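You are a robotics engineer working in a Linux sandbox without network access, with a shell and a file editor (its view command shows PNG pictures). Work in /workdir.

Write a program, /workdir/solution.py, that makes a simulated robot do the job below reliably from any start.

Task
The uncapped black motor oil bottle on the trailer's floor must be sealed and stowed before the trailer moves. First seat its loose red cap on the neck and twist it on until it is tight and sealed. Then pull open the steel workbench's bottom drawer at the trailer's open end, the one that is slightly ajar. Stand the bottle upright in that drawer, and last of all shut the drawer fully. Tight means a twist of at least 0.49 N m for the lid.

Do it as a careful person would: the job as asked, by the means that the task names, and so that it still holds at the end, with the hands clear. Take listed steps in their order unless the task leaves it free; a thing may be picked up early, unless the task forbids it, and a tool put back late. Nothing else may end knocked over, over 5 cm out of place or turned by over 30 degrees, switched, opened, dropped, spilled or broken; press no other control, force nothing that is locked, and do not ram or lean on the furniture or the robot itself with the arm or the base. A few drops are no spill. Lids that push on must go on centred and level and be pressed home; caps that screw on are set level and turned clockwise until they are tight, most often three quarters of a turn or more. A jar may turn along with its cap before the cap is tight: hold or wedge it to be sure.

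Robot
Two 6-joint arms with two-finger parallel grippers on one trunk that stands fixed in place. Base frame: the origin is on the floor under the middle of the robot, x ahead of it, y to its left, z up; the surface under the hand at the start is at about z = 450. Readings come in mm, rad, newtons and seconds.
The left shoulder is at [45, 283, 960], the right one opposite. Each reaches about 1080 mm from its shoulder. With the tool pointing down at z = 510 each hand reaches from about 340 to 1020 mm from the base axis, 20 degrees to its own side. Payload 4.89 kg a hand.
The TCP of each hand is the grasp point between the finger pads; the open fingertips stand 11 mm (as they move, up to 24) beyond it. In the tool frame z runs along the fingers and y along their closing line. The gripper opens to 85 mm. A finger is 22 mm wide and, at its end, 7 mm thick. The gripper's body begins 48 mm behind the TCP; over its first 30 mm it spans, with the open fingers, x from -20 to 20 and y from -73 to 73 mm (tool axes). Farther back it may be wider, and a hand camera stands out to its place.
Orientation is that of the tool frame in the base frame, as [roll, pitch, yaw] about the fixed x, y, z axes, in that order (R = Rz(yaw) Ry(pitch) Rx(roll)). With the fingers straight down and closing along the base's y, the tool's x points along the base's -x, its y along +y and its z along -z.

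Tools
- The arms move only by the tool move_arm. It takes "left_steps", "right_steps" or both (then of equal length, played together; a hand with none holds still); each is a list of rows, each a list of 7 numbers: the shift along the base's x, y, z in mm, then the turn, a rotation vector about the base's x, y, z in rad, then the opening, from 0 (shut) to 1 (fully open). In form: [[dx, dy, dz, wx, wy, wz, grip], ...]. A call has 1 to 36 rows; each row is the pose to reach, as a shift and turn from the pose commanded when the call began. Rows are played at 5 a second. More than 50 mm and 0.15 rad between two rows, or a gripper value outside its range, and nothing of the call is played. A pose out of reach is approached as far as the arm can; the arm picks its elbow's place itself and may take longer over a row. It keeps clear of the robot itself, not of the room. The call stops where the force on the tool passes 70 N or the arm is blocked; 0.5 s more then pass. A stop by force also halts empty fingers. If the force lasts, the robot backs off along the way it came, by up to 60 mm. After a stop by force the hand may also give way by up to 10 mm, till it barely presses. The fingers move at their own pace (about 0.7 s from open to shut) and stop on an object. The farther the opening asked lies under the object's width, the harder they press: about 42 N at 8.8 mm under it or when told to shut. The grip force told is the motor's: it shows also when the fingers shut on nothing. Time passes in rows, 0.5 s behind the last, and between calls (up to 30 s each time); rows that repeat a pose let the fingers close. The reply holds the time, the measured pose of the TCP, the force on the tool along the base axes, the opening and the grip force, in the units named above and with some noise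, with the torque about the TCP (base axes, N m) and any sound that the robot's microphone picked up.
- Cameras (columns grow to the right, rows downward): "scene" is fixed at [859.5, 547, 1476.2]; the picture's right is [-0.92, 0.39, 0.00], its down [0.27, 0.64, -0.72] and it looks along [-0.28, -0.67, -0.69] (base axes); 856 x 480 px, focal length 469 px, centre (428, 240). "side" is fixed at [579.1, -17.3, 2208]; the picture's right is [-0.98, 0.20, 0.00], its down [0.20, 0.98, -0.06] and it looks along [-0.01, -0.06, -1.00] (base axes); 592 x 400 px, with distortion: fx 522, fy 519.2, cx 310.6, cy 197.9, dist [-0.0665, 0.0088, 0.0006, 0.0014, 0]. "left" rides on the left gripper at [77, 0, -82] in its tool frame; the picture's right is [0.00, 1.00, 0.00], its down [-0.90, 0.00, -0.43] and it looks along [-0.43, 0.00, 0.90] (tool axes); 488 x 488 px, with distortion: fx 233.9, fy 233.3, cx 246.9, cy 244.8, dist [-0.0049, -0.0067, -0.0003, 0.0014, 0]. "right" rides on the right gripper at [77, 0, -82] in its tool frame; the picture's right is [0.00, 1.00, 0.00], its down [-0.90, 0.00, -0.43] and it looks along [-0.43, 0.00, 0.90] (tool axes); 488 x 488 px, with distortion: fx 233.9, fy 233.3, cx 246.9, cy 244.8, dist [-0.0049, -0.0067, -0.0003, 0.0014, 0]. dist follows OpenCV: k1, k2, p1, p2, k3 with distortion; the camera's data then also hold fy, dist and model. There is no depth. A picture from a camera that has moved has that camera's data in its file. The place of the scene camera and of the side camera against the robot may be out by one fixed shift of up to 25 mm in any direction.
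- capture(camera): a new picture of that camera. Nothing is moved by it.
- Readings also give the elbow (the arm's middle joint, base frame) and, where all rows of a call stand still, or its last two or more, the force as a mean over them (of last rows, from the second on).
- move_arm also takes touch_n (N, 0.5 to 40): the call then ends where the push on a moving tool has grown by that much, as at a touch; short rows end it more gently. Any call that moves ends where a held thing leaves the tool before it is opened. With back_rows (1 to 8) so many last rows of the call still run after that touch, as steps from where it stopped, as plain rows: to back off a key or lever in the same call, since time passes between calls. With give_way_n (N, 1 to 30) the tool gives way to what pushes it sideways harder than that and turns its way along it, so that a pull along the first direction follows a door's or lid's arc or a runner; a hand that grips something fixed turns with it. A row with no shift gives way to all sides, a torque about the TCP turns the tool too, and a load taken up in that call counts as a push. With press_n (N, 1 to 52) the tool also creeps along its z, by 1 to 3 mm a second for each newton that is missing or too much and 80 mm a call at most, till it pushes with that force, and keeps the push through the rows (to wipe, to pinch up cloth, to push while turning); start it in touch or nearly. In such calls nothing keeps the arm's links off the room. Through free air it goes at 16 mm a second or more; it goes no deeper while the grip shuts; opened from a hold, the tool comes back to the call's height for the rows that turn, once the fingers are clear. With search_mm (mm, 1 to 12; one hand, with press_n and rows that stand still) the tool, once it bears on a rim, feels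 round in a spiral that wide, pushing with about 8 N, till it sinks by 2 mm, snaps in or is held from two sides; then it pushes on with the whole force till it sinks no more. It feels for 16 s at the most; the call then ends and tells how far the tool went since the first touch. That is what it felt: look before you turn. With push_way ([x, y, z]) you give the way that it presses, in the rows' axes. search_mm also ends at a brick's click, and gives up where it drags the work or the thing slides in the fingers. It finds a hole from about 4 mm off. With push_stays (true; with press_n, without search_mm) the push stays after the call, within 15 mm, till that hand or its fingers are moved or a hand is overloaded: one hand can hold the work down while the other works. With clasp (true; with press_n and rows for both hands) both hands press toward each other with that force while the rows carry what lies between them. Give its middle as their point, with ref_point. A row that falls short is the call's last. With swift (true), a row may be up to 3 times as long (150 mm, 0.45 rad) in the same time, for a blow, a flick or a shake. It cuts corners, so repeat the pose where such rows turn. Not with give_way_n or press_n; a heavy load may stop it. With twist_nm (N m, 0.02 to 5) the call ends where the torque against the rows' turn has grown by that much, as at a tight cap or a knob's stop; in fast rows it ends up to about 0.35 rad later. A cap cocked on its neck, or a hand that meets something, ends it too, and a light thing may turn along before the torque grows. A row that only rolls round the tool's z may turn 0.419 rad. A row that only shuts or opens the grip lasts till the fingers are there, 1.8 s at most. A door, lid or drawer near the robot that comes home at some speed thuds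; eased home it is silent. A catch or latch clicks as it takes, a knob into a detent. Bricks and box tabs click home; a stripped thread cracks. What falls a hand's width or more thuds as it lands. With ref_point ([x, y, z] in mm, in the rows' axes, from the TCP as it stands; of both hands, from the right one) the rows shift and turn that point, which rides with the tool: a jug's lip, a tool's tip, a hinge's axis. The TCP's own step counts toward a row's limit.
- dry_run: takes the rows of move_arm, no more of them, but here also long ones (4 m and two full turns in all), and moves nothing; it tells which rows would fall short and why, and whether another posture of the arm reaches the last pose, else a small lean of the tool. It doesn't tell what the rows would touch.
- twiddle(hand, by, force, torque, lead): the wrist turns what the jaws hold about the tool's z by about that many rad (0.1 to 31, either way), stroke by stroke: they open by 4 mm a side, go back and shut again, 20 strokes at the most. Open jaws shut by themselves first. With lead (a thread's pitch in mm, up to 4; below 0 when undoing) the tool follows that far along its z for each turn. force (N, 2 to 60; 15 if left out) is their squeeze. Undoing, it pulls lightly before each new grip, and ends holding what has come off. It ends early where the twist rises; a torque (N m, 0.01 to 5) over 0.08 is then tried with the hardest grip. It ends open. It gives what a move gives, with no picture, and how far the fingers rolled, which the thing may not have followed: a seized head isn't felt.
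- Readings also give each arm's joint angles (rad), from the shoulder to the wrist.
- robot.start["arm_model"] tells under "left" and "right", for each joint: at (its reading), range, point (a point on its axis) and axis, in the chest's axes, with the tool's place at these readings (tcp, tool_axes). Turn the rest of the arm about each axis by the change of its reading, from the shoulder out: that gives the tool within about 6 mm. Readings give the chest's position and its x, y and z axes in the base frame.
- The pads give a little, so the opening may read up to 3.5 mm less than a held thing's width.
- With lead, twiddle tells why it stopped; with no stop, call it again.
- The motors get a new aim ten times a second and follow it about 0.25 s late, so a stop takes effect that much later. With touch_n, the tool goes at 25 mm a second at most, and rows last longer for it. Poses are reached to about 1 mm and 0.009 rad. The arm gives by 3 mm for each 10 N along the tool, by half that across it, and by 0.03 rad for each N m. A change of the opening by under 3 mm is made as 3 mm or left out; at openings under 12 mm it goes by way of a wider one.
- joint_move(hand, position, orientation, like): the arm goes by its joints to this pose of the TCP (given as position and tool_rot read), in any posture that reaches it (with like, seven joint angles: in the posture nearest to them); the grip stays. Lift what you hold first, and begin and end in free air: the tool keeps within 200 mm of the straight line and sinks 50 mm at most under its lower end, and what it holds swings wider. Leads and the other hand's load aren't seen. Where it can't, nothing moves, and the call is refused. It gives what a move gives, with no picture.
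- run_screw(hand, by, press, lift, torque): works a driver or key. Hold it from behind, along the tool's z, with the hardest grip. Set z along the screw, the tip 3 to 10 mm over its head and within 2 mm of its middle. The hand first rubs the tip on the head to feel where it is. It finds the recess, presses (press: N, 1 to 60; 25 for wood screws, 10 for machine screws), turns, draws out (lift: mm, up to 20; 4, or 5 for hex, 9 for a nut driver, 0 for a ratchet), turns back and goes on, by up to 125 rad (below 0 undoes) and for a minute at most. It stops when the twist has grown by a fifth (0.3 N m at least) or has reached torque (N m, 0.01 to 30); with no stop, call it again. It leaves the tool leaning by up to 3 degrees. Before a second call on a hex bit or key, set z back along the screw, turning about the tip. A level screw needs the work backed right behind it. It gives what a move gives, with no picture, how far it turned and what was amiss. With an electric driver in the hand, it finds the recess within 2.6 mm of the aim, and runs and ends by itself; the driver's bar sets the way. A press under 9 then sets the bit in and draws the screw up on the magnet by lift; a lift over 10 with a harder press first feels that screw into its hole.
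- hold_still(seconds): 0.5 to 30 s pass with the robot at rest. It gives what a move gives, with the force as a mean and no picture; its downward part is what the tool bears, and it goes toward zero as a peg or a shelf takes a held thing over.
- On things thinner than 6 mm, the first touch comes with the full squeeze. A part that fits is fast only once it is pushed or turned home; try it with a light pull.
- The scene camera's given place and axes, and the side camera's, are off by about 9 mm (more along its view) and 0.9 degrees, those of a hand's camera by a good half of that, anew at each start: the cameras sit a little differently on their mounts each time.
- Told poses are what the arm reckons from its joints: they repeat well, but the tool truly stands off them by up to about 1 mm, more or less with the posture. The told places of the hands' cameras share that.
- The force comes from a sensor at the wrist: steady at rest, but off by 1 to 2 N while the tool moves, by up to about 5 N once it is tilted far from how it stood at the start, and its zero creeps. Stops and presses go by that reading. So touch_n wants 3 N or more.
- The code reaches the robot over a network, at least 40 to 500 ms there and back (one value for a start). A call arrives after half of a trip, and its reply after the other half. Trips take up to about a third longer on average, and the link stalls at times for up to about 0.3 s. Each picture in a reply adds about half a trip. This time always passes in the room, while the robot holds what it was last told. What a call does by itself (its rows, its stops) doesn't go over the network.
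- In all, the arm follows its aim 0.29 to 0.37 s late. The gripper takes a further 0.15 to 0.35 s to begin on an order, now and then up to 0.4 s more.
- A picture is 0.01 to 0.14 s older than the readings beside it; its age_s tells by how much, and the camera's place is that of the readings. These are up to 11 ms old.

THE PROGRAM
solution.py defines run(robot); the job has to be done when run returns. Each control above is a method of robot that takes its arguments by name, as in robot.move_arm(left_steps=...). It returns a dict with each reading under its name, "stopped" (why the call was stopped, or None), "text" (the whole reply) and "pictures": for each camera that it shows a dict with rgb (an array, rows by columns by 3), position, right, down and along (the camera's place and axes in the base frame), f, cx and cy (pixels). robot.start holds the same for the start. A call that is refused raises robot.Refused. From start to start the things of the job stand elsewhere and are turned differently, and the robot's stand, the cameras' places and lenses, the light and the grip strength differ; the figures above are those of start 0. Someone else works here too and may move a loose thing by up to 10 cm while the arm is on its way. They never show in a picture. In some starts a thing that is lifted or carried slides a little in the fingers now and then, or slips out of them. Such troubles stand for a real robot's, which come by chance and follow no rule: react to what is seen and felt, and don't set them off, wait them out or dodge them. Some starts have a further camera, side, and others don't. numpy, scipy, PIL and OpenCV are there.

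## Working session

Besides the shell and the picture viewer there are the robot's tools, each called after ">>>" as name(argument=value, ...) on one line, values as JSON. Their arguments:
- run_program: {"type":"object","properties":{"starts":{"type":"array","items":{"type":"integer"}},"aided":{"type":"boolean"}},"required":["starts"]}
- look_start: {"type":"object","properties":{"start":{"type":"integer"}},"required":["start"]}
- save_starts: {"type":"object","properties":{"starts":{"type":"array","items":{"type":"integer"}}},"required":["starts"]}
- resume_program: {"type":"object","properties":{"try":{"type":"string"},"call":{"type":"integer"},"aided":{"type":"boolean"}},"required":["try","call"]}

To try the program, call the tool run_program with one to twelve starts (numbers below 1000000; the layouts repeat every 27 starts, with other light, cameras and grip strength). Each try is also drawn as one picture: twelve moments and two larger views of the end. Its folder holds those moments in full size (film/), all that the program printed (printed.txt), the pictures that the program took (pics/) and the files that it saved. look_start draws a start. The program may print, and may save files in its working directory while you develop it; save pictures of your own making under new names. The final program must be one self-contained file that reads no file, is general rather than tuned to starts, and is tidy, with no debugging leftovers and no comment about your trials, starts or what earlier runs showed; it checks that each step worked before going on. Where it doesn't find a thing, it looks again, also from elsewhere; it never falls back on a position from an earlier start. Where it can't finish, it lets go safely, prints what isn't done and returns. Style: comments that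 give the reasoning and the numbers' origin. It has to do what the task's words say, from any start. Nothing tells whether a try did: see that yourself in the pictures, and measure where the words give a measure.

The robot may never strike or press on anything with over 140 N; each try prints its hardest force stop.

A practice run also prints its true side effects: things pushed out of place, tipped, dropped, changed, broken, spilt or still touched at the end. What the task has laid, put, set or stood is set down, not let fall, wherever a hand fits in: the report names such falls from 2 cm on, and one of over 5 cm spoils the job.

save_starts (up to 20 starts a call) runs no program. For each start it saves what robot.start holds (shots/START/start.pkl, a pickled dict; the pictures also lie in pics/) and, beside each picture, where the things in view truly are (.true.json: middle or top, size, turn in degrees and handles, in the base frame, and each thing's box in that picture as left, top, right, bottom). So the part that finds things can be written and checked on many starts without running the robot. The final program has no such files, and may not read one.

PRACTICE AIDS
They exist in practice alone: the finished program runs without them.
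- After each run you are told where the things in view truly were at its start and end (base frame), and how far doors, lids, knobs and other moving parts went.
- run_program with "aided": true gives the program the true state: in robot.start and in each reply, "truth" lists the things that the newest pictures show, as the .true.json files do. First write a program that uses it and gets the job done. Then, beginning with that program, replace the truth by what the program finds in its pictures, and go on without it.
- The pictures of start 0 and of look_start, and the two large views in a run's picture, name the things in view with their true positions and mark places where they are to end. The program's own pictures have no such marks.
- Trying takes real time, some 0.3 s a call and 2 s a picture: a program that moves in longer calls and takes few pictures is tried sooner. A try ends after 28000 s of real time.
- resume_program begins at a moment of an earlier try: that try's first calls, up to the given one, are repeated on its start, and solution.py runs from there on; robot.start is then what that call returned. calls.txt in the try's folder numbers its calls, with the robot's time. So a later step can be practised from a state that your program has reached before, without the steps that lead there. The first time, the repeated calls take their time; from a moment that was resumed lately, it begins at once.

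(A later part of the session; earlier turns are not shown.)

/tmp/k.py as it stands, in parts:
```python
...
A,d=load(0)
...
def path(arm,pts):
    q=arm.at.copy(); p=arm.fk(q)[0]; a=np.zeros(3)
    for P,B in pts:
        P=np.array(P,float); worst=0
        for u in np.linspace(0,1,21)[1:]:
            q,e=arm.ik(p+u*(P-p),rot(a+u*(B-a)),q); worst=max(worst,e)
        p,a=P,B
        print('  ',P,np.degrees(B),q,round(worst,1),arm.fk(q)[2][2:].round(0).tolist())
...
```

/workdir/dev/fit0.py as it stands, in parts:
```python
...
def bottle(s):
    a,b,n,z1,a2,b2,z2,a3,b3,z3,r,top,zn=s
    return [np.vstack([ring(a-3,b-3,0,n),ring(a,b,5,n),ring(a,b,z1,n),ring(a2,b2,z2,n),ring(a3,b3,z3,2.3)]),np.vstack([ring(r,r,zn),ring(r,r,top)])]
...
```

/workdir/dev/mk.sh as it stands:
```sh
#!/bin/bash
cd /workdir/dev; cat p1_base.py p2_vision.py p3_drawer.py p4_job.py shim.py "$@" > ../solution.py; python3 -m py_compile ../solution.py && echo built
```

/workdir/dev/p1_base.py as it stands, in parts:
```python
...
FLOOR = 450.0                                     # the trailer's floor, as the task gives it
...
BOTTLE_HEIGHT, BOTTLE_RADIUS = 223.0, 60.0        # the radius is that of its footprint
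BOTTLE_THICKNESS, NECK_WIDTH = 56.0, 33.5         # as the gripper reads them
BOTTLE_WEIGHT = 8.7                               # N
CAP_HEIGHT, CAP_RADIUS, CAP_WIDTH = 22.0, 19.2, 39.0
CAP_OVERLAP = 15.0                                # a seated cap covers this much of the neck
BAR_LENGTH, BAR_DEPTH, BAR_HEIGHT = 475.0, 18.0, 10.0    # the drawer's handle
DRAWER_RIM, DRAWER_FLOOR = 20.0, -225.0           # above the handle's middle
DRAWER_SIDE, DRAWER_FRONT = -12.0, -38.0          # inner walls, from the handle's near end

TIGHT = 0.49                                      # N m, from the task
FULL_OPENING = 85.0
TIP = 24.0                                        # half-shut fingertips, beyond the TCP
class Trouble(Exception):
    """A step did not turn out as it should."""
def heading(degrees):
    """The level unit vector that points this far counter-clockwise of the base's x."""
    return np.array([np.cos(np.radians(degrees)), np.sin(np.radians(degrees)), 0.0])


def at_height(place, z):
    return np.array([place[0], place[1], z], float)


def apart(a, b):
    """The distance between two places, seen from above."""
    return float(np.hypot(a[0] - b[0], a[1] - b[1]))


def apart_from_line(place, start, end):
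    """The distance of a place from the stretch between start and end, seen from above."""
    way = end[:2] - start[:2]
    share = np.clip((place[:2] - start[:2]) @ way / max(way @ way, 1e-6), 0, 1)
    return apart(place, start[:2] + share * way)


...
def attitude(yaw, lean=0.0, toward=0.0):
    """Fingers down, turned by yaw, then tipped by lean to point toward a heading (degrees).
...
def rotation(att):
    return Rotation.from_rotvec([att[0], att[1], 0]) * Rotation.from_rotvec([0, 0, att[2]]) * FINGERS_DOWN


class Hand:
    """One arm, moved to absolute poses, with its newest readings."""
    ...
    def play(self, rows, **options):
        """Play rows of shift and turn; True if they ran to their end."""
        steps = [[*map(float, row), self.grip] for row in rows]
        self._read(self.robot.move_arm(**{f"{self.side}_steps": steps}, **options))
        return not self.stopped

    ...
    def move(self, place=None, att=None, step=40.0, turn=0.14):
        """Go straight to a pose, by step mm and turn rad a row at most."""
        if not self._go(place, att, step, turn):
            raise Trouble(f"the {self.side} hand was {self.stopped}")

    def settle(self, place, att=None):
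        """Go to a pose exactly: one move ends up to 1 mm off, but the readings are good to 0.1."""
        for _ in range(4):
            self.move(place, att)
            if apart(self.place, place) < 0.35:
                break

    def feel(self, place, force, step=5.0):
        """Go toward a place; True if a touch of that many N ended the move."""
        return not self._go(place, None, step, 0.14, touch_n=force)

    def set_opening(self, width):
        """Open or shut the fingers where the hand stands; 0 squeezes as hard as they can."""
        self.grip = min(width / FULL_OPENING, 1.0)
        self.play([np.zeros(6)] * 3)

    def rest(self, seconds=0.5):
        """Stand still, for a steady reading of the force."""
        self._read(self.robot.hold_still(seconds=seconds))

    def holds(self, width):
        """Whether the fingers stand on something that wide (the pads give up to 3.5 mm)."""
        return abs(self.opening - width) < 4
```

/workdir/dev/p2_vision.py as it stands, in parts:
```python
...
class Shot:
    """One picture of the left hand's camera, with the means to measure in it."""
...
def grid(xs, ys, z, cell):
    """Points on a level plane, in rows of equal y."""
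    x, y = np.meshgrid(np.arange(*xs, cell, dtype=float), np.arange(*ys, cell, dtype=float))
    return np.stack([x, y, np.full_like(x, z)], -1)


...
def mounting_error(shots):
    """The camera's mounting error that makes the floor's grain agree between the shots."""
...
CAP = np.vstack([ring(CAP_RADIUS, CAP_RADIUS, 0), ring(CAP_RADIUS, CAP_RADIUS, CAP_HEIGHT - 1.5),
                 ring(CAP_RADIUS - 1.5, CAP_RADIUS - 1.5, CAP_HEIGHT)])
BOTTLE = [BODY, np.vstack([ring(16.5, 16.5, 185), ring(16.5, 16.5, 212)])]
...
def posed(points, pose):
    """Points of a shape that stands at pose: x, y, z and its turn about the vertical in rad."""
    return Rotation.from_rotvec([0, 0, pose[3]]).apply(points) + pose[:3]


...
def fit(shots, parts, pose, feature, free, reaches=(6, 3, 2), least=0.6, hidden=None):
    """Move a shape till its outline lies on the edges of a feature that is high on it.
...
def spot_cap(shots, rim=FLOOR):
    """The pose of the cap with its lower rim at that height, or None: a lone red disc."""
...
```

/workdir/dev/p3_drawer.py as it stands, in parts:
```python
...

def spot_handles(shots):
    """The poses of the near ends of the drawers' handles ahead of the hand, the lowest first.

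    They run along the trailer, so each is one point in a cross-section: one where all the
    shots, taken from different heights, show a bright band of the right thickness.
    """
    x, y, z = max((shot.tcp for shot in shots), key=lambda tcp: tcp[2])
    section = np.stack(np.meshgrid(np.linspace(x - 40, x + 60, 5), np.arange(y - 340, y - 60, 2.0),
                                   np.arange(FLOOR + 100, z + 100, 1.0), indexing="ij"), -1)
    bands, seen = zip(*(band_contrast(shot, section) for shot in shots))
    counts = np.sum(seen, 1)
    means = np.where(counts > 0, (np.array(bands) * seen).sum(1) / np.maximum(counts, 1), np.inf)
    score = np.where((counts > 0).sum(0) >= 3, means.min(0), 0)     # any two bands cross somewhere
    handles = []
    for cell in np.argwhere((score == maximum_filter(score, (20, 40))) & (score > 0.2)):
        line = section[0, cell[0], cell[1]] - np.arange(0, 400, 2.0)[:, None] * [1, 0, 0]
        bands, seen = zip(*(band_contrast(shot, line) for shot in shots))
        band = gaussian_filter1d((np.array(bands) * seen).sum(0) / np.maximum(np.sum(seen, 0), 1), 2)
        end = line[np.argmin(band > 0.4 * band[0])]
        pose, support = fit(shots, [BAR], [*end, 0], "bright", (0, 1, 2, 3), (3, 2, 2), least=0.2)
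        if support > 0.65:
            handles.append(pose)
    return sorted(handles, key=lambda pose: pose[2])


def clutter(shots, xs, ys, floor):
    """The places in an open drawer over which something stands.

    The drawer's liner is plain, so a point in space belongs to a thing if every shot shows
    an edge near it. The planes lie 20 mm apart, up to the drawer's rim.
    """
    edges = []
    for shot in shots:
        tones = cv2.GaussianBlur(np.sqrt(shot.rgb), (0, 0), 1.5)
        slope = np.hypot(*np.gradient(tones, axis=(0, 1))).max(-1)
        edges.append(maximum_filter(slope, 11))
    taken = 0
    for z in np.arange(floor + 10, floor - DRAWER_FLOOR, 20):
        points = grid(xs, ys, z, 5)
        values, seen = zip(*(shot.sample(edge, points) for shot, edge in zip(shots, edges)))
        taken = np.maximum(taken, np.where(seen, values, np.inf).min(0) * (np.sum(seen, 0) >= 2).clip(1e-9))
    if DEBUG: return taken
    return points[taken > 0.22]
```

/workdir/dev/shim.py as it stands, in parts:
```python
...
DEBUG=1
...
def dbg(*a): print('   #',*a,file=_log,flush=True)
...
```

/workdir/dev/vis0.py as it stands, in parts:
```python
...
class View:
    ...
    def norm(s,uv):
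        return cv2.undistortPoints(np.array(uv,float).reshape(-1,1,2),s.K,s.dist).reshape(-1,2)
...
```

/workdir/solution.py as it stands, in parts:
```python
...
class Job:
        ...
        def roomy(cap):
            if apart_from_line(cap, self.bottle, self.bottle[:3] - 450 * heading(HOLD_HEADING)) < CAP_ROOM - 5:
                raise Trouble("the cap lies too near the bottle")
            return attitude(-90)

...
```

```bash
cd /workdir/dev; cp p4_job.py p4_old.txt; cat > p4_job.py <<'E'


# --------------------------------------------------------------------------------- the job

HOVER = FLOOR + BOTTLE_HEIGHT + 55     # the fingertips, or a cap in them, clear the bottle by 25 mm
CAP_GRIP = 29.0                        # TCP over the cap's lower rim: fingertips 5 mm off the floor
CAPPED_RIM = FLOOR + BOTTLE_HEIGHT - CAP_OVERLAP - 3     # that rim, once the cap is screwed down

# Outside the trailer: clear of the workbench, its strap, the drawer's path and the left arm.
RIGHT_PARK = np.array([290.0, -215.0, 1100.0])
RIGHT_ENTRY = np.array([400.0, -150.0, 900.0])

# Where both hands reach the bottle, the right one from its own side along HOLD_HEADING without
# its wrist meeting the workbench, and where the open drawer doesn't.
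WORK_SPOTS = [np.array([x, y, FLOOR]) for x, y in ((590, 75), (740, 110), (560, 200), (700, 230))]
HOLD_HEADING = 45.0
CAP_ROOM = 170.0      # the camera swings 105 mm round the cap; the bottle takes 60 more

# Views of the floor from all sides, which the mounting error needs; and a second round.
LOOKOUTS = [[((620, 100, 950), attitude(0)), ((560, 130, 850), attitude(100, 10, 280)),
             ((480, 120, 830), attitude(0, 30, 180)), ((600, 80, 850), attitude(-100, 10, 80)),
             ((620, 60, 860), attitude(-150, 15, 30))],
            [((750, 200, 950), attitude(0)), ((700, -50, 930), attitude(90)),
             ((480, 0, 930), attitude(0, 15, 180)), ((560, 220, 900), attitude(-90))]]

HANDLE_GRIP = attitude(0, 75, -90)     # fingers over and under the bar, the wrist a little high
CARRY = attitude(110, 25, -70)         # upright, the hand would not reach over the drawer's rim


def wrapped(degrees):
    """The same direction of a line, between -90 and 90 degrees."""
    return (degrees + 90) % 180 - 90


def wall_lean(place):
    """Degrees by which the left hand points toward the plywood there, to keep its wrist off it.

    The wrist, 240 mm over the TCP, sticks out 190 mm to the left; the line keeps it 30 mm clear.
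    """
    return float(np.degrees(np.arcsin(np.clip((place[1] - 285 - 0.15 * (place[0] - 500)) / 240, 0, 0.6))))


def pads_on(point, att):
    """The TCP's place that puts a point 10 mm from the fingertips; higher if their corners dip."""
    fingers = rotation(att).as_matrix()[:, 2]
    return point - (TIP - 10) * fingers + [0, 0, 11 * np.hypot(*fingers[:2])]


def cap_is_clear(cap, bottle, margin=0.0):
    """Whether the upright left hand can turn over the cap while the right one holds the bottle."""
    right_arm = bottle[:3] - 450 * heading(HOLD_HEADING)
    return apart_from_line(cap, bottle, right_arm) > CAP_ROOM + margin and not wall_lean(cap[:2] + [0, margin])


class Job:
    def __init__(self, robot):
        self.robot = robot
        self.left, self.right = Hand(robot, "left"), Hand(robot, "right")
        self.error = None             # the left camera's mounting error
        self.bottle = None            # poses, as last seen or left
        self.cap = None
        self.handle = None            # that of the handle's near end
        self.shut_y = None            # where a shut drawer has its handle
        self.stood = None             # where in the drawer the bottle was set down
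        self.held = None              # the width of the loose thing in the left hand
        self.trail = []               # the poses through which it was carried
        self.turned = None            # rad that the cap has turned on the neck; None while it is off

    # ---- looking and getting about

    def shot(self):
        picture = self.robot.capture(camera="left")["pictures"]["left"]
        return Shot(picture, self.left, np.zeros(6) if self.error is None else self.error)

    def shot_from(self, place, att):
        """Take the left hand to a pose, passing over the bottle's height, and look."""
        left = self.left
        if left.place[2] < HOVER - 3:
            left.move(at_height(left.place, HOVER))
        left.move(at_height(place, max(place[2], HOVER)), att)
        if place[2] < HOVER:
            left.move(np.array(place, float))
        return self.shot()

    def survey(self, **spotters):
        """The poses of the things named, each found on the floor by its spotter."""
        self.left.set_opening(FULL_OPENING)
        poses = {}
        for lookouts in LOOKOUTS:
            shots = [self.shot_from(*lookout) for lookout in lookouts]
            if self.error is None:
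                self.error = mounting_error(shots)
            for name, spot in spotters.items():
                # All shots together; or singly, the newest first, if the thing was moved meanwhile.
                for some in [shots] + [[shot] for shot in shots[::-1]]:
                    if poses.get(name) is None:
                        poses[name] = spot(some)
            missing = [name for name, pose in poses.items() if pose is None]
            if not missing:
                return list(poses.values())
        raise Trouble(f"the {missing[0]} is nowhere to be seen")

    def hover(self, pose, spot, height, att):
        """Go over a thing and look, until it is where the hand is: it may be moved meanwhile."""
        for _ in range(4):
            shot = self.shot_from(at_height(pose, height), att(pose))
            seen = spot([shot])
            if seen is None:
                break
            if apart(seen, pose) < 5:
                return seen, shot
            pose = seen
        raise Trouble("a thing is no longer where it was seen")

    def grasp(self, place, width):
        """Lower the open left hand round a thing and take it."""
        left = self.left
        if left.feel(place, 5):
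            raise Trouble("the fingers met something on their way down")
        left.set_opening(0)
        if not left.holds(width):
            raise Trouble(f"the fingers shut to {left.opening} mm, not on {width}")
        self.held, self.trail = width, []

    def carry(self, place, att=None, **pace):
        """Move the held thing, and note the way back."""
        self.trail.append((self.left.place, self.left.att))
        self.left.move(place, att, **pace)
        if not self.left.holds(self.held):
            raise Trouble("a thing slipped out of the fingers")

    def set_down(self):
        """Lower the held thing, from a little over its place, till it bears there, and let go."""
        if not self.left.feel(self.left.place - [0, 0, 45], 5, step=1.5):
            raise Trouble("the held thing met nothing to stand on")
        self.release()

    def release(self):
        """Open the left hand just clear of a thing, so that nothing next to it is touched, and rise."""
        left = self.left
        left.set_opening(self.held + 22)
        self.held, self.trail = None, []
        left.move(left.place + [0, 0, 60], step=15)
        left.set_opening(FULL_OPENING)

    # ---- capping

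    def work_spot(self):
        """The first work spot that leaves room round the cap, and a free way there for the bottle."""
        def slack(spot):
            passing = min(BOTTLE_RADIUS + CAP_RADIUS + 15, apart(self.cap, self.bottle))
            return min(apart(self.cap, spot) - CAP_ROOM - 10, apart_from_line(self.cap, self.bottle, spot) - passing, 0)
        return max(WORK_SPOTS, key=slack)

    def place_bottle(self):
        """Bring the bottle to a work spot, turned for the right hand; it is full, so low and slow."""
        left, spot = self.left, None

        def across(bottle):
            lean = wall_lean(bottle)
            return attitude(-90, lean, 90) if lean else attitude(wrapped(np.degrees(bottle[3])))

        for _ in range(5):
            self.bottle, shot = self.hover(self.bottle, spot_bottle, HOVER, across)
            cap = spot_cap([shot])
            if cap is not None and apart(cap, self.cap) > 15:
                self.cap, spot = cap, None
            spot = self.work_spot() if spot is None else spot
            if apart(self.bottle, spot) < 15 and abs(wrapped(np.degrees(self.bottle[3]) - HOLD_HEADING)) < 5:
                return
            att = across(self.bottle)
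            grip = pads_on(self.bottle[:3] + [0, 0, BOTTLE_HEIGHT - 15], att)     # 9 mm over the shoulder
            left.move(at_height(grip, HOVER), att)
            self.grasp(grip, NECK_WIDTH)
            self.carry(grip + [0, 0, 9], step=2)             # 3 mm of that are the arm's sag
            # A leaning hand only draws the bottle in; the next round turns it.
            self.carry(grip + [0, 0, 9] + spot - self.bottle[:3],
                       att if wall_lean(self.bottle) else attitude(HOLD_HEADING), step=8, turn=0.06)
            self.set_down()
            self.bottle = np.array([*spot, np.radians(HOLD_HEADING)])
        raise Trouble("the bottle does not come to stand at the work spot")

    def place_cap(self):
        """Lay the cap at the nearest clear place, if it lies by the plywood or in the right arm's way."""
        if cap_is_clear(self.cap, self.bottle, 3):
            return
        places = [p for p in grid((430, 800), (100, 320), FLOOR, 10).reshape(-1, 3) if cap_is_clear(p, self.bottle, 15)]
        place = min(places, key=lambda p: apart(p, self.cap))
        self.take_cap(lambda cap: apart(cap, self.bottle) > CAP_ROOM - 5)
        grip = self.left.place + place - self.cap[:3]
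        self.carry(at_height(self.left.place, HOVER))
        self.carry(at_height(grip, HOVER))
        self.carry(grip + [0, 0, 20])
        self.set_down()
        self.cap = np.array([*place, 0])

    def behind_right_hand(self, shot, points):
        """Which points have the right gripper, as black as the bottle, before or behind them."""
        rays = shot.place + np.linspace(0.1, 2.5, 120)[:, None, None] * (points - shot.place)
        x, y, z = np.moveaxis((rays - self.right.place) @ self.right.axes, -1, 0)
        fingers = (abs(x) < 14) & (abs(y) < self.right.opening / 2 + 18) & (z > -50) & (z < TIP + 4)
        return (fingers | (abs(x) < 40) & (abs(y) < 78) & (z > -200) & (z < -30)).any(0)

    def sight_bottle(self, *yaws):
        """Make sure, from above and at these turns of the hand, that the bottle still stands there."""
        shots = [self.shot_from(at_height(self.bottle, HOVER), attitude(yaw)) for yaw in yaws]
        pose, support = fit(shots, BOTTLE, self.bottle, "black", (0, 1, 3), least=0.3, hidden=self.behind_right_hand)
        if DEBUG: dbg('sight',yaws,pose,round(support,2),'before',self.bottle)
        if support < 0.35 or apart(pose, self.bottle) > 6:
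            raise Trouble("the bottle is no longer where it was seen")
        self.bottle = pose

    def hold_bottle(self):
        """Clamp the bottle's flat sides with the right hand, low down and from its narrow end."""
        right = self.right
        self.sight_bottle(HOLD_HEADING)
        way = HOLD_HEADING + wrapped(np.degrees(self.bottle[3]) - HOLD_HEADING)
        grip = at_height(self.bottle, FLOOR + 95) - 30 * heading(way)     # the palm stays 15 mm off
        right.move(RIGHT_ENTRY, attitude(0))
        right.move(grip - 100 * heading(way) + [0, 0, 200], attitude(way, 30, way))
        self.sight_bottle(HOLD_HEADING)
        right.move(grip - 80 * heading(way), attitude(way, 62, way))
        self.sight_bottle(HOLD_HEADING)
        if right.feel(grip, 5):
            raise Trouble("the right hand met something beside the bottle")
        right.set_opening(0)
        if not right.holds(BOTTLE_THICKNESS):
            raise Trouble("the right hand did not get hold of the bottle")
        self.sight_bottle(120, -60)     # from opposite sides, what is left of the camera's error cancels

    def park_right(self):
        right = self.right
        if right.place[2] < HOVER:
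            right.set_opening(FULL_OPENING)
            way = np.degrees(np.arctan2(right.axes[1, 2], right.axes[0, 2]))
            back = np.clip(110 - apart(right.place, self.bottle), 1, 80)     # the fingertips leave the bottle
            right.move(right.place - back * heading(way), step=15)
            right.move(right.place - 20 * heading(way) + [0, 0, 200], attitude(way, 30, way))
            right.move(RIGHT_ENTRY, attitude(0))
        if np.linalg.norm(right.place - RIGHT_PARK) > 10:
            right.move(RIGHT_PARK, attitude(0))

    def take_cap(self, roomy):
        """Pick the cap up, dead centre, after a look from two opposite sides."""
        left, height = self.left, FLOOR + 70

        def over(cap, yaw=-90):
            if not roomy(cap):
                raise Trouble("the hand has no room round the cap")
            return attitude(yaw, wall_lean(cap), 90)

        self.cap, _ = self.hover(self.cap, spot_cap, HOVER, over)
        self.cap, first = self.hover(self.cap, spot_cap, height, over)
        att = over(self.cap, 90)
        left.move(att=att)
        second = self.shot()
        other = spot_cap([second])
        if other is None or apart(other, self.cap) > 5:
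            raise Trouble("the cap is no longer where it was seen")
        self.cap, _ = fit([first, second], [CAP], other, "red", (0, 1))
        grip = pads_on(self.cap[:3] + [0, 0, CAP_GRIP - TIP + 10], att)
        left.set_opening(CAP_WIDTH + 22)
        left.settle(at_height(grip, height - 10), att)
        self.grasp(grip, CAP_WIDTH)

    def cap_in_hand(self):
        """Where the middle of the held cap's lower rim lies, in the tool's axes."""
        left = self.left
        pose, support = fit([self.shot()], [CAP], [*(left.place - [0, 0, CAP_GRIP]), 0], "red", (0, 1, 2),
                            (14, 10, 5, 3, 2), least=0.3)
        if DEBUG: dbg('in hand',(pose[:3] - left.place) @ left.axes,support)
        if support < 0.3:
            raise Trouble("the cap does not lie properly in the fingers")
        return (pose[:3] - left.place) @ left.axes

    def seat_cap(self):
        """Carry the cap over the neck and lower it on, level and centred."""
        left = self.left
        taken, top = self.cap_in_hand(), FLOOR + BOTTLE_HEIGHT

        def rim():
            """From the TCP to the middle of the cap's rim: it may have slid along the pads."""
            x, _, z = self.cap_in_hand() - taken
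            if DEBUG: dbg('slid',round(x,1),round(z,1))
            # Sideways, one view is good to about 2 mm; the search below makes up for 4.
            return left.axes @ [x if abs(x) > 3.5 else 0, 0, CAP_GRIP + z]

        self.carry(at_height(left.place, HOVER))
        self.carry(at_height(self.bottle, HOVER), attitude(120))
        over = at_height(self.bottle, top + 8) - rim()
        self.carry(over)
        left.settle(over, attitude(120))
        self.trail.append((over, left.att))
        touched = left.feel(over - [0, 0, CAP_OVERLAP + 20], 5, step=1.5)
        overlap = top - (left.place + rim())[2]
        if DEBUG: dbg('seat',touched,overlap,left.place,left.force)
        if touched and overlap < CAP_OVERLAP - 5:
            left.play([np.zeros(6)] * 4, press_n=10, search_mm=5)
            overlap = top - (left.place + rim())[2]
            if DEBUG: dbg('search',overlap,left.place,left.force,left.stopped)
        if not (touched and left.holds(CAP_WIDTH)) or abs(overlap - CAP_OVERLAP) > 5:
            raise Trouble("the cap did not go over the neck")
        self.trail, self.turned = [], 0.0

    def regrip_cap(self):
        """Grip the seated cap anew, on the neck's axis and with the wrist wound back."""
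        left = self.left
        left.set_opening(CAP_WIDTH + 14)
        self.held = None
        left.settle(at_height(self.bottle, left.place[2]), attitude(120))
        try:
            self.grasp(at_height(self.bottle, CAPPED_RIM + CAP_GRIP), CAP_WIDTH)
        finally:
            if left.opening < CAP_WIDTH - 4:     # the fingers found no cap on the neck
                self.turned = None

    def tighten_cap(self):
        """Run the cap down its thread, clockwise, and pull it tight while reading the twist."""
        left = self.left
        self.regrip_cap()
        left.rest()
        zero, running = left.torque[2], True
        left.play([np.zeros(6)] * 4, press_n=8)
        while running:
            # The wrist ends at -2.95 rad; 0.7 of that is kept for tightening.
            room, before = left.joints[-1] + 2.25, left.att[2]
            if self.turned > 6 * np.pi:
                raise Trouble("the cap turns without coming tight")
            if room < 0.3:
                self.regrip_cap()
                continue
            rows = [[0, 0, 0, 0, 0, -angle] for angle in np.arange(0.14, min(room, 2.85), 0.14)]
            running = left.play(rows, press_n=8, twist_nm=0.15)     # a free cap takes under 0.05 N m
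            self.turned += before - left.att[2]
            if DEBUG: dbg('turned',self.turned,left.place,left.force,left.torque,left.stopped)
        if self.turned < np.pi:     # a cap that binds within half a turn is cocked: never force it
            left.move(att=left.att + [0, 0, self.turned])
            self.turned = 0.0
            raise Trouble("the cap bound early on its thread")

        # Aim 0.2 N m over what is asked, against the sensor's noise (0.03) and creep.
        twists = [0.0]
        while twists[-1] < TIGHT + 0.2 and len(twists) < 14:
            left.play([[0, 0, 0, 0, 0, -0.05]] * 2)
            twists.append(left.torque[2] - zero)
        if DEBUG: dbg('twists',np.round(twists,2),left.place[2],self.turned)
        if max(twists) < TIGHT + 0.07:
            raise Trouble(f"the cap took only {max(twists):.2f} N m")
        print(f"The cap is tight: {max(twists):.2f} N m.")
        self.release()

    def cap_bottle(self):
        if self.turned is None:
            self.park_right()
            self.bottle, self.cap = self.survey(bottle=spot_bottle, cap=spot_cap)
            self.place_bottle()
            self.place_cap()
            self.hold_bottle()
            self.take_cap(lambda cap: cap_is_clear(cap, self.bottle))
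            self.seat_cap()
        self.tighten_cap()
        self.park_right()

    # ---- the drawer

    @staticmethod
    def on_handle(handle):
        """The place to grip: 170 mm along the bar keeps the camera beside the hand off the strap."""
        return posed(np.array([170.0, 0, 0]), handle)

    def drawer_out(self):
        return self.on_handle(self.handle)[1] - self.shut_y

    def find_handle(self):
        """Look where the bottom drawer's handle is; returns how far the drawer stands out.

        The first time, the handle above it tells where a shut drawer has it. Later the hand
        stands back as far as the drawer may be out, or as the plywood behind its wrist allows.
        """
        self.left.set_opening(FULL_OPENING)
        back = 0 if self.handle is None else np.clip(self.drawer_out() - 40, 0, 160)
        for x, y in ((600, -170 + back), (660, -140 + back)):
            shots = [self.shot_from((x, y, z), attitude(90, 72, -90)) for z in (1130, 1050, 970, 890, 810)]
            handles = spot_handles(shots, 340 + back)
            if DEBUG: dbg('handles',handles)
            if self.handle is None and len(handles) >= 2:
                shut_y = self.on_handle(handles[1])[1]
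                if self.on_handle(handles[0])[1] > shut_y + 10:     # it has to be the one that is ajar
                    self.handle, self.shut_y = handles[0], shut_y
            for handle in handles:
                if self.handle is not None and np.abs(handle - self.handle)[[0, 2]].max() < 15:
                    self.handle = handle
                    return self.drawer_out()
        raise Trouble("the handle of the bottom drawer is nowhere to be seen")

    def grip_handle(self):
        left = self.left
        fingers = rotation(HANDLE_GRIP).as_matrix()[:, 2]
        # The bar lies 10 mm beyond the TCP: on the pads, with the tips 8 mm short of the drawer.
        grip = self.on_handle(self.handle) - 10 * fingers
        left.move(grip - 70 * fingers + [0, 0, 30], HANDLE_GRIP)
        left.set_opening(40)
        left.move(grip - 50 * fingers)
        if left.feel(grip, 6):
            raise Trouble("the fingers met something short of the handle")
        left.set_opening(0)
        if not 8 < left.opening < 22:
            raise Trouble("the fingers did not shut on the handle")

    def slide_drawer(self, out, force, step):
        """Move the gripped drawer along its runners, till it is so far out or takes that force."""
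        left = self.left
        start = left.place
        try:
            left.feel(start + (out - self.drawer_out()) * heading(90 + np.degrees(self.handle[3])), force, step)
        finally:
            self.handle[:2] += (left.place - start)[:2]
        if not 8 < left.opening < 22:
            raise Trouble("the handle slipped out of the fingers")

    def leave_handle(self):
        left = self.left
        left.set_opening(40)
        left.move(left.place - 60 * left.axes[:, 2], step=15)

    def open_drawer(self):
        self.find_handle()
        self.grip_handle()
        for force in (20, 40):        # a drawer may need up to 40 N
            if self.drawer_out() < 250:
                self.slide_drawer(DRAWER_TRAVEL - 20, force, step=5)
        if self.drawer_out() < 250:
            raise Trouble(f"the drawer came out only {self.drawer_out():.0f} mm")
        self.slide_drawer(DRAWER_TRAVEL + 20, 12, step=2)     # slowly, to meet its stop softly
        self.leave_handle()
        print(f"The drawer is open: {self.drawer_out():.0f} mm.")

    def drawer_corner(self):
        """The front corner of the drawer's floor, on the robot's side."""
        return self.handle[:3] + [DRAWER_SIDE, DRAWER_FRONT, DRAWER_FLOOR]

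    def look_into_drawer(self):
        left, above = self.left, self.drawer_corner() + [0, 0, 360]     # 100 mm over the rim
        left.move(at_height(left.place, max(left.place[2], above[2])))
        left.set_opening(FULL_OPENING)
        return [self.shot_from(above + [dx, dy, 0], attitude(90, 25, -90)) for dx, dy in ((150, 10), (230, -80), (80, -80))]

    def stands_in_drawer(self, shots):
        """Whether the cap shows at a standing bottle's height, over where the bottle was set down."""
        cap = None if self.stood is None else spot_cap(shots, self.stood[2] + CAPPED_RIM - FLOOR)
        if DEBUG: dbg('stands',cap,self.stood)
        return cap is not None and apart(cap, self.stood) < 30     # leaning on a wall, it is 60 off

    def free_place(self, shots):
        """The place in the open drawer that has the most room for the bottle."""
        x, y, z = self.drawer_corner()
        # The walls, and the handles that overhang the drawer's back, bound the choice; 220 mm
        # from the near side is as far as the hand reaches over the rim.
        back, wall = self.shut_y + BAR_DEPTH / 2, BOTTLE_RADIUS + 25
        things = clutter(shots, (x + 25, x + 350), (back, y - 20), z)
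        places = grid((x + wall, x + 220), (back + wall, y - wall), z, 10).reshape(-1, 3)
        room = np.array([np.hypot(*(things - place)[:, :2].T).min(initial=400) for place in places])
        if room.max(initial=0) < BOTTLE_RADIUS + 5:
            raise Trouble("the drawer has no room for the bottle")
        from_walls = np.minimum.reduce([places[:, 0] - x, places[:, 1] - back, y - places[:, 1]])
        best = np.argmax(np.minimum(room, from_walls + 10) - 0.05 * places[:, 0])     # the nearer of equals
        if DEBUG: dbg('place',places[best],room[best])
        return places[best]

    def take_bottle(self):
        """Take the sealed bottle by its cap and lift it a little; returns the TCP's offset from its foot."""
        left = self.left

        def spot(shots):
            return spot_cap(shots, CAPPED_RIM)

        def look(pose):
            left.move(at_height(pose, left.place[2]))     # level first: the open drawer is in the way
            return self.hover(pose, spot, HOVER + 20, lambda cap: attitude(110, 25 * (cap[1] < 50), -70))[0]

        try:
            cap = look(self.bottle)
        except Trouble:
            cap = look(*self.survey(bottle=spot))
        self.bottle[:2] = cap[:2]
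        hang = pads_on([0, 0, CAPPED_RIM - FLOOR + 3], CARRY)     # the fingertips end 6 mm over the shoulder
        left.move(self.bottle[:3] + hang + [0, 0, 50], CARRY)
        left.set_opening(CAP_WIDTH + 22)
        left.rest()
        empty = left.force[2]
        self.grasp(self.bottle[:3] + hang, CAP_WIDTH)
        self.carry(left.place + [0, 0, 15], step=3)
        left.rest()
        if DEBUG: dbg('weight',empty-left.force[2])
        if empty - left.force[2] < BOTTLE_WEIGHT / 2:
            raise Trouble("the bottle did not come up with its cap")
        return hang

    def stow_bottle(self):
        shots = self.look_into_drawer()
        if not self.stands_in_drawer(shots):
            place = self.free_place(shots)
            hang = self.take_bottle()
            over = self.handle[2] + DRAWER_RIM + 30 + hang[2]     # the foot clears the rim by 30 mm
            self.carry(at_height(self.left.place, over), step=20)
            if DEBUG: self.shot()
            self.carry(at_height(place + hang, over), step=15)
            self.carry(place + hang + [0, 0, 25], step=15)
            if DEBUG: self.shot()
            self.stood = place
            self.set_down()
            if not self.stands_in_drawer(self.look_into_drawer()):
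                raise Trouble("the bottle does not stand where it was set down")
        print("The bottle stands in the drawer.")

    def shut_drawer(self):
        left = self.left
        self.find_handle()
        self.grip_handle()
        for force in (20, 40):
            if self.drawer_out() > 30:
                self.slide_drawer(15, force, step=5)
        if self.drawer_out() > 30:
            raise Trouble("something keeps the drawer from shutting")
        for force in (20, 40):        # press it home slowly; its catch clicks as it takes
            self.slide_drawer(-20, force, step=1)
            if DEBUG: dbg('home',force,True,left.clicked,left.place,left.force,self.drawer_out())
            if left.clicked:
                break
        self.leave_handle()
        left.move(left.place + [0, 150, 60])
        out = self.find_handle()
        if out > 3:                   # the camera is good to about 2 mm here
            raise Trouble(f"the drawer still stands out by {out:.0f} mm")
        print(f"The drawer is shut: flush within {abs(out):.1f} mm.")

    # ---- ending

    def let_go(self):
        """Put a held thing back where it was taken, or leave the handle, and raise the left hand."""
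        left = self.left
        if self.held and left.holds(self.held):
            while len(self.trail) > 1:
                left.move(*self.trail.pop(), step=10, turn=0.07)
            if self.trail:
                left.move(self.trail[0][0] + [0, 0, 9], self.trail[0][1], step=10, turn=0.07)
                self.set_down()
            else:
                self.release()
        elif left.axes[1, 2] < -0.9 and left.grip < 0.5:     # nearly level and nearly shut: at the handle
            self.leave_handle()
        self.held, self.trail = None, []
        left.set_opening(max(left.opening, CAP_WIDTH + 22))
        left.move(at_height(left.place, max(left.place[2], 950)))

    def stand_clear(self):
        self.let_go()
        self.park_right()
        self.left.move(np.array([600.0, 50.0, 950.0]), attitude(0))


def attempt(robot, action):
    """Whether an action went through; if not, say what went wrong."""
    try:
        action()
    except (Trouble, robot.Refused) as trouble:
        print(f"Trouble: {trouble}.")
        if DEBUG: robot.capture(camera='scene'); action.__self__.shot()
        return False
    return True


def run(robot):
    job = Job(robot)
    steps = [(job.cap_bottle, "cap the bottle"), (job.open_drawer, "open the drawer"),
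             (job.stow_bottle, "stand the bottle in the drawer"), (job.shut_drawer, "shut the drawer")]
    failures = 0
    while steps and failures < 5:
        if attempt(robot, steps[0][0]):
            steps, failures = steps[1:], 0
        else:
            failures += 1
            attempt(robot, job.let_go)
    attempt(robot, job.stand_clear)
    print("Not done: " + ", ".join(name for _, name in steps) + "." if steps else "The job is done.")
E
python3 - <<'E'
s=open('p3_drawer.py').read()
s=s.replace('''def spot_handles(shots):
    """The poses of the near ends of the drawers' handles ahead of the hand, the lowest first.
''','''def spot_handles(shots, depth):
    """The poses of the near ends of the handles up to depth ahead of the hand, the lowest first.
''').replace('np.arange(y - 340, y - 60, 2.0)','np.arange(y - depth, y - 30, 2.0)').replace("    if DEBUG: return taken\n","")
open('p3_drawer.py','w').write(s)
s=open('p1_base.py').read()
s=s.replace('''DRAWER_SIDE, DRAWER_FRONT = -12.0, -38.0          # inner walls, from the handle's near end
''','''DRAWER_SIDE, DRAWER_FRONT = -12.0, -38.0          # inner walls, from the handle's near end
DRAWER_TRAVEL = 320.0
''')
open('p1_base.py','w').write(s)
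E
./mk.sh
cat > /tmp/k2.py <<'E'
exec(open('/tmp/k.py').read().split("if __name__")[0])
L=A['left']; B=att(90,72,-90); C=att(110,25,-70)
path(L,[((538,-208,970),att(90,25,-90)),((600,-10,1130),B),((600,-10,810),B),((660,20,1130),B),((660,20,810),B),((641,-12,887),att(0,75,-90))])
for s in ((740,110),(560,200),(700,230)):
    g=np.array([s[0]-21,s[1]-21,545]); print(s)
    path(A['right'],[((400,-150,900),att(0)),(g+[-71,-71,200],att(45,30,45)),(g,att(45,62,45))])
    path(L,[((*s,684),att(120)),((*s,684),att(-150)),((*s,675),C),((*s,1110),C)])
E
python3 /tmp/k2.py | cut -c1-170
```

```text
built
   [ 538. -208.  970.] [-25.  -0.  90.] [0.64 0.6  1.36 2.23 1.23 2.26] 0.0 [[247.0, 271.0, 1312.0], [537.0, 54.0, 1162.0], [461.0, -48.0, 1162.0], [538.0, -148.0, 1099.0
   [ 600.  -10. 1130.] [-72.  -0.  90.] [0.12 0.3  1.79 2.44 0.34 1.94] 0.0 [[185.0, 398.0, 1366.0], [522.0, 357.0, 1170.0], [507.0, 231.0, 1170.0], [600.0, 125.0, 1174.0
   [600. -10. 810.] [-72.  -0.  90.] [0.12 0.91 1.89 3.16 0.34 1.94] 0.0 [[393.0, 373.0, 1220.0], [522.0, 357.0, 850.0], [507.0, 231.0, 850.0], [600.0, 125.0, 854.0]]
   [ 660.   20. 1130.] [-72.  -0.  90.] [0.06 0.38 1.64 2.19 0.32 1.76] 0.0 [[216.0, 404.0, 1355.0], [569.0, 383.0, 1187.0], [562.0, 256.0, 1187.0], [660.0, 155.0, 1174.0
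   [660.  20. 810.] [-72.  -0.  90.] [0.06 0.92 1.77 2.86 0.32 1.76] 0.0 [[396.0, 393.0, 1219.0], [569.0, 383.0, 867.0], [562.0, 256.0, 867.0], [660.0, 155.0, 854.0]]
   [641. -12. 887.] [-75.  -0.   0.] [0.11 0.82 1.8  3.   0.28 0.4 ] 0.0 [[367.0, 379.0, 1251.0], [563.0, 358.0, 912.0], [549.0, 232.0, 912.0], [641.0, 125.0, 924.0]]
(740, 110)
   [ 400. -150.  900.] [0. 0. 0.] [0.36 0.01 2.23 2.24 1.57 0.36] 0.1 [[62.0, -412.0, 1385.0], [351.0, -304.0, 1142.0], [306.0, -185.0, 1142.0], [400.0, -150.0, 1042.0]]
   [648.  18. 745.] [ 21.21 -21.21  45.  ] [ 0.39  0.83  1.78  3.11  1.38 -0.35] 0.0 [[347.0, -294.0, 1247.0], [529.0, -219.0, 908.0], [481.0, -101.0, 908.0], [598.0, -32
   [719.  89. 545.] [ 43.84 -43.84  45.  ] [ 0.4   1.62  1.18  3.85  1.23 -0.19] 0.0 [[449.0, -250.0, 941.0], [571.0, -198.0, 572.0], [522.0, -81.0, 572.0], [630.0, 0.0, 
   [740. 110. 684.] [  0.   0. 120.] [0.25 0.98 1.36 2.34 1.57 2.34] 0.0 [[400.0, 327.0, 1198.0], [674.0, 258.0, 926.0], [643.0, 135.0, 926.0], [740.0, 110.0, 826.0]]
   [740. 110. 684.] [   0.    0. -150.] [ 0.25  0.98  1.36  2.34  1.57 -2.37] 0.0 [[400.0, 327.0, 1198.0], [674.0, 258.0, 926.0], [643.0, 135.0, 926.0], [740.0, 110.0, 82
   [740. 110. 675.] [-23.49  -8.55 110.  ] [0.12 0.97 1.58 2.76 1.18 2.08] 0.0 [[407.0, 370.0, 1200.0], [623.0, 344.0, 874.0], [608.0, 218.0, 874.0], [720.0, 166.0, 804.0
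   [ 740.  110. 1110.] [-23.49  -8.55 110.  ] [0.12 0.43 1.23 1.87 1.18 2.08] 0.0 [[236.0, 391.0, 1346.0], [623.0, 344.0, 1309.0], [608.0, 218.0, 1309.0], [720.0, 166.0, 
(560, 200)
   [ 400. -150.  900.] [0. 0. 0.] [0.36 0.01 2.23 2.24 1.57 0.36] 0.1 [[62.0, -412.0, 1385.0], [351.0, -304.0, 1142.0], [306.0, -185.0, 1142.0], [400.0, -150.0, 1042.0]]
   [468. 108. 745.] [ 21.21 -21.21  45.  ] [ 0.69  0.76  1.98  3.27  1.52 -0.08] 0.0 [[282.0, -227.0, 1267.0], [397.0, -131.0, 905.0], [316.0, -33.0, 905.0], [418.0, 58.0
   [539. 179. 545.] [ 43.84 -43.84  45.  ] [ 0.7   1.58  1.39  4.05  1.49 -0.04] 0.0 [[382.0, -142.0, 957.0], [433.0, -100.0, 570.0], [352.0, -2.0, 570.0], [450.0, 90.0, 
   [560. 200. 684.] [  0.   0. 120.] [0.17 0.7  2.03 2.73 1.57 2.26] 0.0 [[328.0, 368.0, 1286.0], [483.0, 342.0, 926.0], [461.0, 217.0, 926.0], [560.0, 200.0, 826.0]]
   [560. 200. 684.] [   0.    0. -150.] [ 0.17  0.7   2.03  2.73  1.57 -2.45] 0.0 [[328.0, 368.0, 1286.0], [482.0, 342.0, 926.0], [461.0, 217.0, 926.0], [560.0, 200.0, 82
   [560. 200. 675.] [-23.49  -8.55 110.  ] [-0.02  0.77  2.2   3.12  1.16  1.93] 0.0 [[355.0, 419.0, 1266.0], [423.0, 421.0, 880.0], [426.0, 294.0, 880.0], [540.0, 256.0,
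   [ 560.  200. 1110.] [-23.49  -8.55 110.  ] [-0.02 -0.05  1.8   1.9   1.16  1.93] 0.0 [[38.0, 412.0, 1384.0], [423.0, 421.0, 1315.0], [426.0, 294.0, 1315.0], [540.0, 25
(700, 230)
   [ 400. -150.  900.] [0. 0. 0.] [0.36 0.01 2.23 2.24 1.57 0.36] 0.1 [[62.0, -412.0, 1385.0], [351.0, -304.0, 1142.0], [306.0, -185.0, 1142.0], [400.0, -150.0, 1042.0]]
   [608. 138. 745.] [ 21.21 -21.21  45.  ] [ 0.59  0.9   1.62  3.04  1.47 -0.17] 0.0 [[332.0, -229.0, 1224.0], [521.0, -101.0, 905.0], [450.0, 4.0, 905.0], [558.0, 88.0, 
   [679. 209. 545.] [ 43.84 -43.84  45.  ] [ 0.59  1.67  0.98  3.72  1.4  -0.09] 0.0 [[406.0, -177.0, 916.0], [560.0, -74.0, 571.0], [489.0, 31.0, 571.0], [590.0, 120.0, 
   [700. 230. 684.] [  0.   0. 120.] [0.09 0.85 1.65 2.5  1.57 2.18] 0.0 [[378.0, 385.0, 1240.0], [611.0, 365.0, 926.0], [600.0, 239.0, 926.0], [700.0, 230.0, 826.0]]
   [700. 230. 684.] [   0.    0. -150.] [ 0.09  0.85  1.65  2.5   1.57 -2.53] 0.0 [[378.0, 385.0, 1240.0], [611.0, 365.0, 926.0], [600.0, 239.0, 926.0], [700.0, 230.0, 82
   [700. 230. 675.] [-23.49  -8.55 110.  ] [-0.07  0.87  1.81  2.81  1.15  1.88] 0.0 [[385.0, 435.0, 1233.0], [558.0, 446.0, 881.0], [566.0, 320.0, 881.0], [680.0, 286.0,
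   [ 700.  230. 1110.] [-23.49  -8.55 110.  ] [-0.07  0.26  1.45  1.84  1.15  1.88] 0.0 [[170.0, 420.0, 1371.0], [558.0, 446.0, 1316.0], [566.0, 320.0, 1316.0], [680.0, 2
```

```bash
cd /workdir/dev; python3 - <<'E'
s=open('p4_job.py').read()
s=s.replace("lambda cap: attitude(110, 25 * (cap[1] < 50), -70))[0]","lambda cap: CARRY)[0]")
s=s.replace("left.set_opening(max(left.opening, CAP_WIDTH + 22))","left.set_opening(max(left.opening, CAP_WIDTH) + 22)")
open('p4_job.py','w').write(s)
E
./mk.sh
```

```text
built
```

>>> run_program(starts=[2,13,26], aided=true)

```text
start 2: the program ran to its end; ended at 342 s after 178 calls; force stops 0; side effects: none; picture: runs/018_start2/film.png
truly, at the start (base frame, mm): motor oil bottle middle [636.0, 101.0, 561.0], turned -79.0 degrees; steel workbench near bottom drawer middle [713.0, -532.0, 696.0], slid to 40.0 (shut 0.0, open 320.0); tie-down strap middle [375.0, -479.0, 975.0]
truly, at the end (base frame, mm): steel workbench near bottom drawer middle [713.0, -572.0, 696.0], slid to 0.0 (shut 0.0, open 320.0); tie-down strap middle [375.0, -479.0, 975.0]
truly, parts that move: steel workbench near bottom drawer slides from 0 (shut) to 320 (open) mm: 40 at the start, 0 to 319.8 on the way, 0 at the end; steel workbench near fourth drawer slides from 0 (shut) to 320 (open) mm: 0 at the start, 0 to 0 on the way, 0 at the end; steel workbench near third drawer slides from 0 (shut) to 320 (open) mm: 0 at the start, 0 to 0 on the way, 0 at the end; steel workbench near second drawer slides from 0 (shut) to 320 (open) mm: 0 at the start, 0 to 0 on the way, 0 at the end
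The cap is tight: 0.75 N m.
The drawer is open: 319 mm.
The bottle stands in the drawer.
The drawer is shut: flush within 1.3 mm.
The job is done.

start 13: the program ran to its end; ended at 351 s after 193 calls; force stops 0; side effects: none; picture: runs/018_start13/film.png
truly, at the start (base frame, mm): motor oil bottle middle [698.0, 57.0, 561.0], turned -50.0 degrees; steel workbench near bottom drawer middle [713.0, -532.0, 696.0], slid to 40.0 (shut 0.0, open 320.0); steel workbench near bottom drawer inside top [713.0, -595.0, 610.0], turned -180.0 degrees; tie-down strap middle [375.0, -479.0, 975.0]
truly, at the end (base frame, mm): motor oil bottle middle [551.0, -625.0, 721.0], turned 45.0 degrees; steel workbench near bottom drawer middle [713.0, -572.0, 696.0], slid to 0.0 (shut 0.0, open 320.0); tie-down strap middle [375.0, -479.0, 975.0]
truly, parts that move: steel workbench near bottom drawer slides from 0 (shut) to 320 (open) mm: 40 at the start, 0 to 319.8 on the way, 0 at the end; steel workbench near fourth drawer slides from 0 (shut) to 320 (open) mm: 0 at the start, 0 to 0 on the way, 0 at the end; steel workbench near third drawer slides from 0 (shut) to 320 (open) mm: 0 at the start, 0 to 0 on the way, 0 at the end; steel workbench near second drawer slides from 0 (shut) to 320 (open) mm: 0 at the start, 0 to 0 on the way, 0 at the end; steel workbench near top drawer slides from 0 (shut) to 320 (open) mm: 0 at the start, 0 to 0 on the way, 0 at the end
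The cap is tight: 0.74 N m.
The drawer is open: 319 mm.
The bottle stands in the drawer.
The drawer is shut: flush within 1.2 mm.
The job is done.

start 26: the program ran to its end; ended at 410 s after 220 calls; force stops 0; side effects: none; picture: runs/018_start26/film.png
truly, at the start (base frame, mm): motor oil bottle middle [703.0, 133.0, 561.0], turned 132.0 degrees; steel workbench near bottom drawer middle [713.0, -532.0, 696.0], slid to 40.0 (shut 0.0, open 320.0); tie-down strap middle [375.0, -479.0, 975.0]
truly, at the end (base frame, mm): steel workbench near bottom drawer middle [713.0, -572.0, 696.0], slid to 0.0 (shut 0.0, open 320.0); tie-down strap middle [375.0, -479.0, 975.0]
truly, parts that move: steel workbench near bottom drawer slides from 0 (shut) to 320 (open) mm: 40 at the start, -0 to 319.8 on the way, 0 at the end; generator starter handle slides from 0 (shut) to 280 (open) mm: -0 at the start, -0 to -0 on the way, -0 at the end; steel workbench near fourth drawer slides from 0 (shut) to 320 (open) mm: 0 at the start, 0 to 0 on the way, 0 at the end; steel workbench near third drawer slides from 0 (shut) to 320 (open) mm: 0 at the start, 0 to 0 on the way, 0 at the end; steel workbench near second drawer slides from 0 (shut) to 320 (open) mm: 0 at the start, 0 to 0 on the way, 0 at the end
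The cap is tight: 0.70 N m.
The drawer is open: 320 mm.
Trouble: the left hand was stopped in row 5 (left hand): the held thing left the tool; the commanded pose is now the measured one.
The bottle stands in the drawer.
The drawer is shut: flush within 0.3 mm.
The job is done.
```

```bash
cd /workdir/runs; for s in 2 13 26; do grep -A1 "# sight\|# handles\|# stands\|# weight\|# place" 018_start$s/log.txt | grep "#" | sed 's/array//g' | cut -c1-200; echo; done
```

```text
   # sight (45.0,) [587.61  73.37 450.     0.79] 0.77 before [587.39  72.96 450.     0.8 ]
   # sight (45.0,) [587.52  73.19 450.     0.79] 0.82 before [587.61  73.37 450.     0.79]
   # sight (45.0,) [587.37  73.05 450.     0.79] 0.81 before [587.52  73.19 450.     0.79]
   # sight (120, -60) [587.26  72.19 450.     0.79] 0.59 before [587.37  73.05 450.     0.79]
   # handles [([ 471.11, -369.78,  837.1 ,   -0.  ]), ([ 471.51, -408.37,  987.63,   -0.  ])]
   # stands None None
   # place [ 554.01 -305.07  612.1 ] 111.01801655587259
   # weight 9.4
   # stands [ 553.69 -301.28  817.1     0.  ] [ 554.01 -305.07  612.1 ]
   # handles [([471.23, -90.02, 836.82,  -0.  ]), ([ 471.38, -408.24,  987.55,   -0.01])]
   # handles [([ 471.31, -409.73,  836.97,   -0.  ]), ([ 471.62, -408.37,  987.53,   -0.  ])]

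   # sight (45.0,) [590.71  74.32 450.     0.78] 0.7 before [590.49  74.22 450.     0.78]
   # sight (45.0,) [590.72  74.04 450.     0.78] 0.7 before [590.71  74.32 450.     0.78]
   # sight (45.0,) [590.67  74.13 450.     0.78] 0.66 before [590.72  74.04 450.     0.78]
   # sight (120, -60) [590.67  74.96 450.     0.8 ] 0.69 before [590.67  74.13 450.     0.78]
   # handles [([ 469.79, -369.66,  836.29,    0.  ]), ([ 470.35, -408.96,  986.4 ,    0.  ])]
   # stands None None
   # place [ 552.49 -304.37  611.29] 109.20164833920778
   # weight 8.9
   # stands [ 551.96 -302.58  816.29    0.  ] [ 552.49 -304.37  611.29]
   # handles [([469.89, -89.75, 836.27,   0.  ]), ([ 469.79, -409.98,  986.2 ,    0.01])]
   # handles [([ 470.09, -410.02,  835.82,    0.  ]), ([ 470.15, -409.6 ,  986.22,    0.  ])]

   # sight (45.0,) [591.    75.3  450.     0.79] 0.81 before [590.86  75.05 450.     0.79]
   # sight (45.0,) [590.9   75.3  450.     0.79] 0.81 before [591.    75.3  450.     0.79]
   # sight (45.0,) [590.92  75.34 450.     0.79] 0.82 before [590.9   75.3  450.     0.79]
   # sight (120, -60) [590.41  74.47 450.     0.79] 0.64 before [590.92  75.34 450.     0.79]
   # handles [([ 471.37, -368.58,  836.19,   -0.  ]), ([ 471.43, -408.16,  986.3 ,   -0.  ])]
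   # stands None None
   # place [ 554.17 -224.4   611.19] 107.35455276791944
   # weight 8.8
   # stands None None
   # place [ 554.17 -224.4   611.19] 107.70329614269008
   # weight 9.2
   # stands [ 553.41 -224.78  816.19    0.  ] [ 554.17 -224.4   611.19]
   # handles [([471.84, -88.27, 836.78,  -0.  ]), ([ 471.45, -408.58,  985.93,    0.  ])]
   # handles [([ 471.65, -407.88,  836.49,   -0.  ]), ([ 471.52, -407.55,  986.49,   -0.  ])]
```

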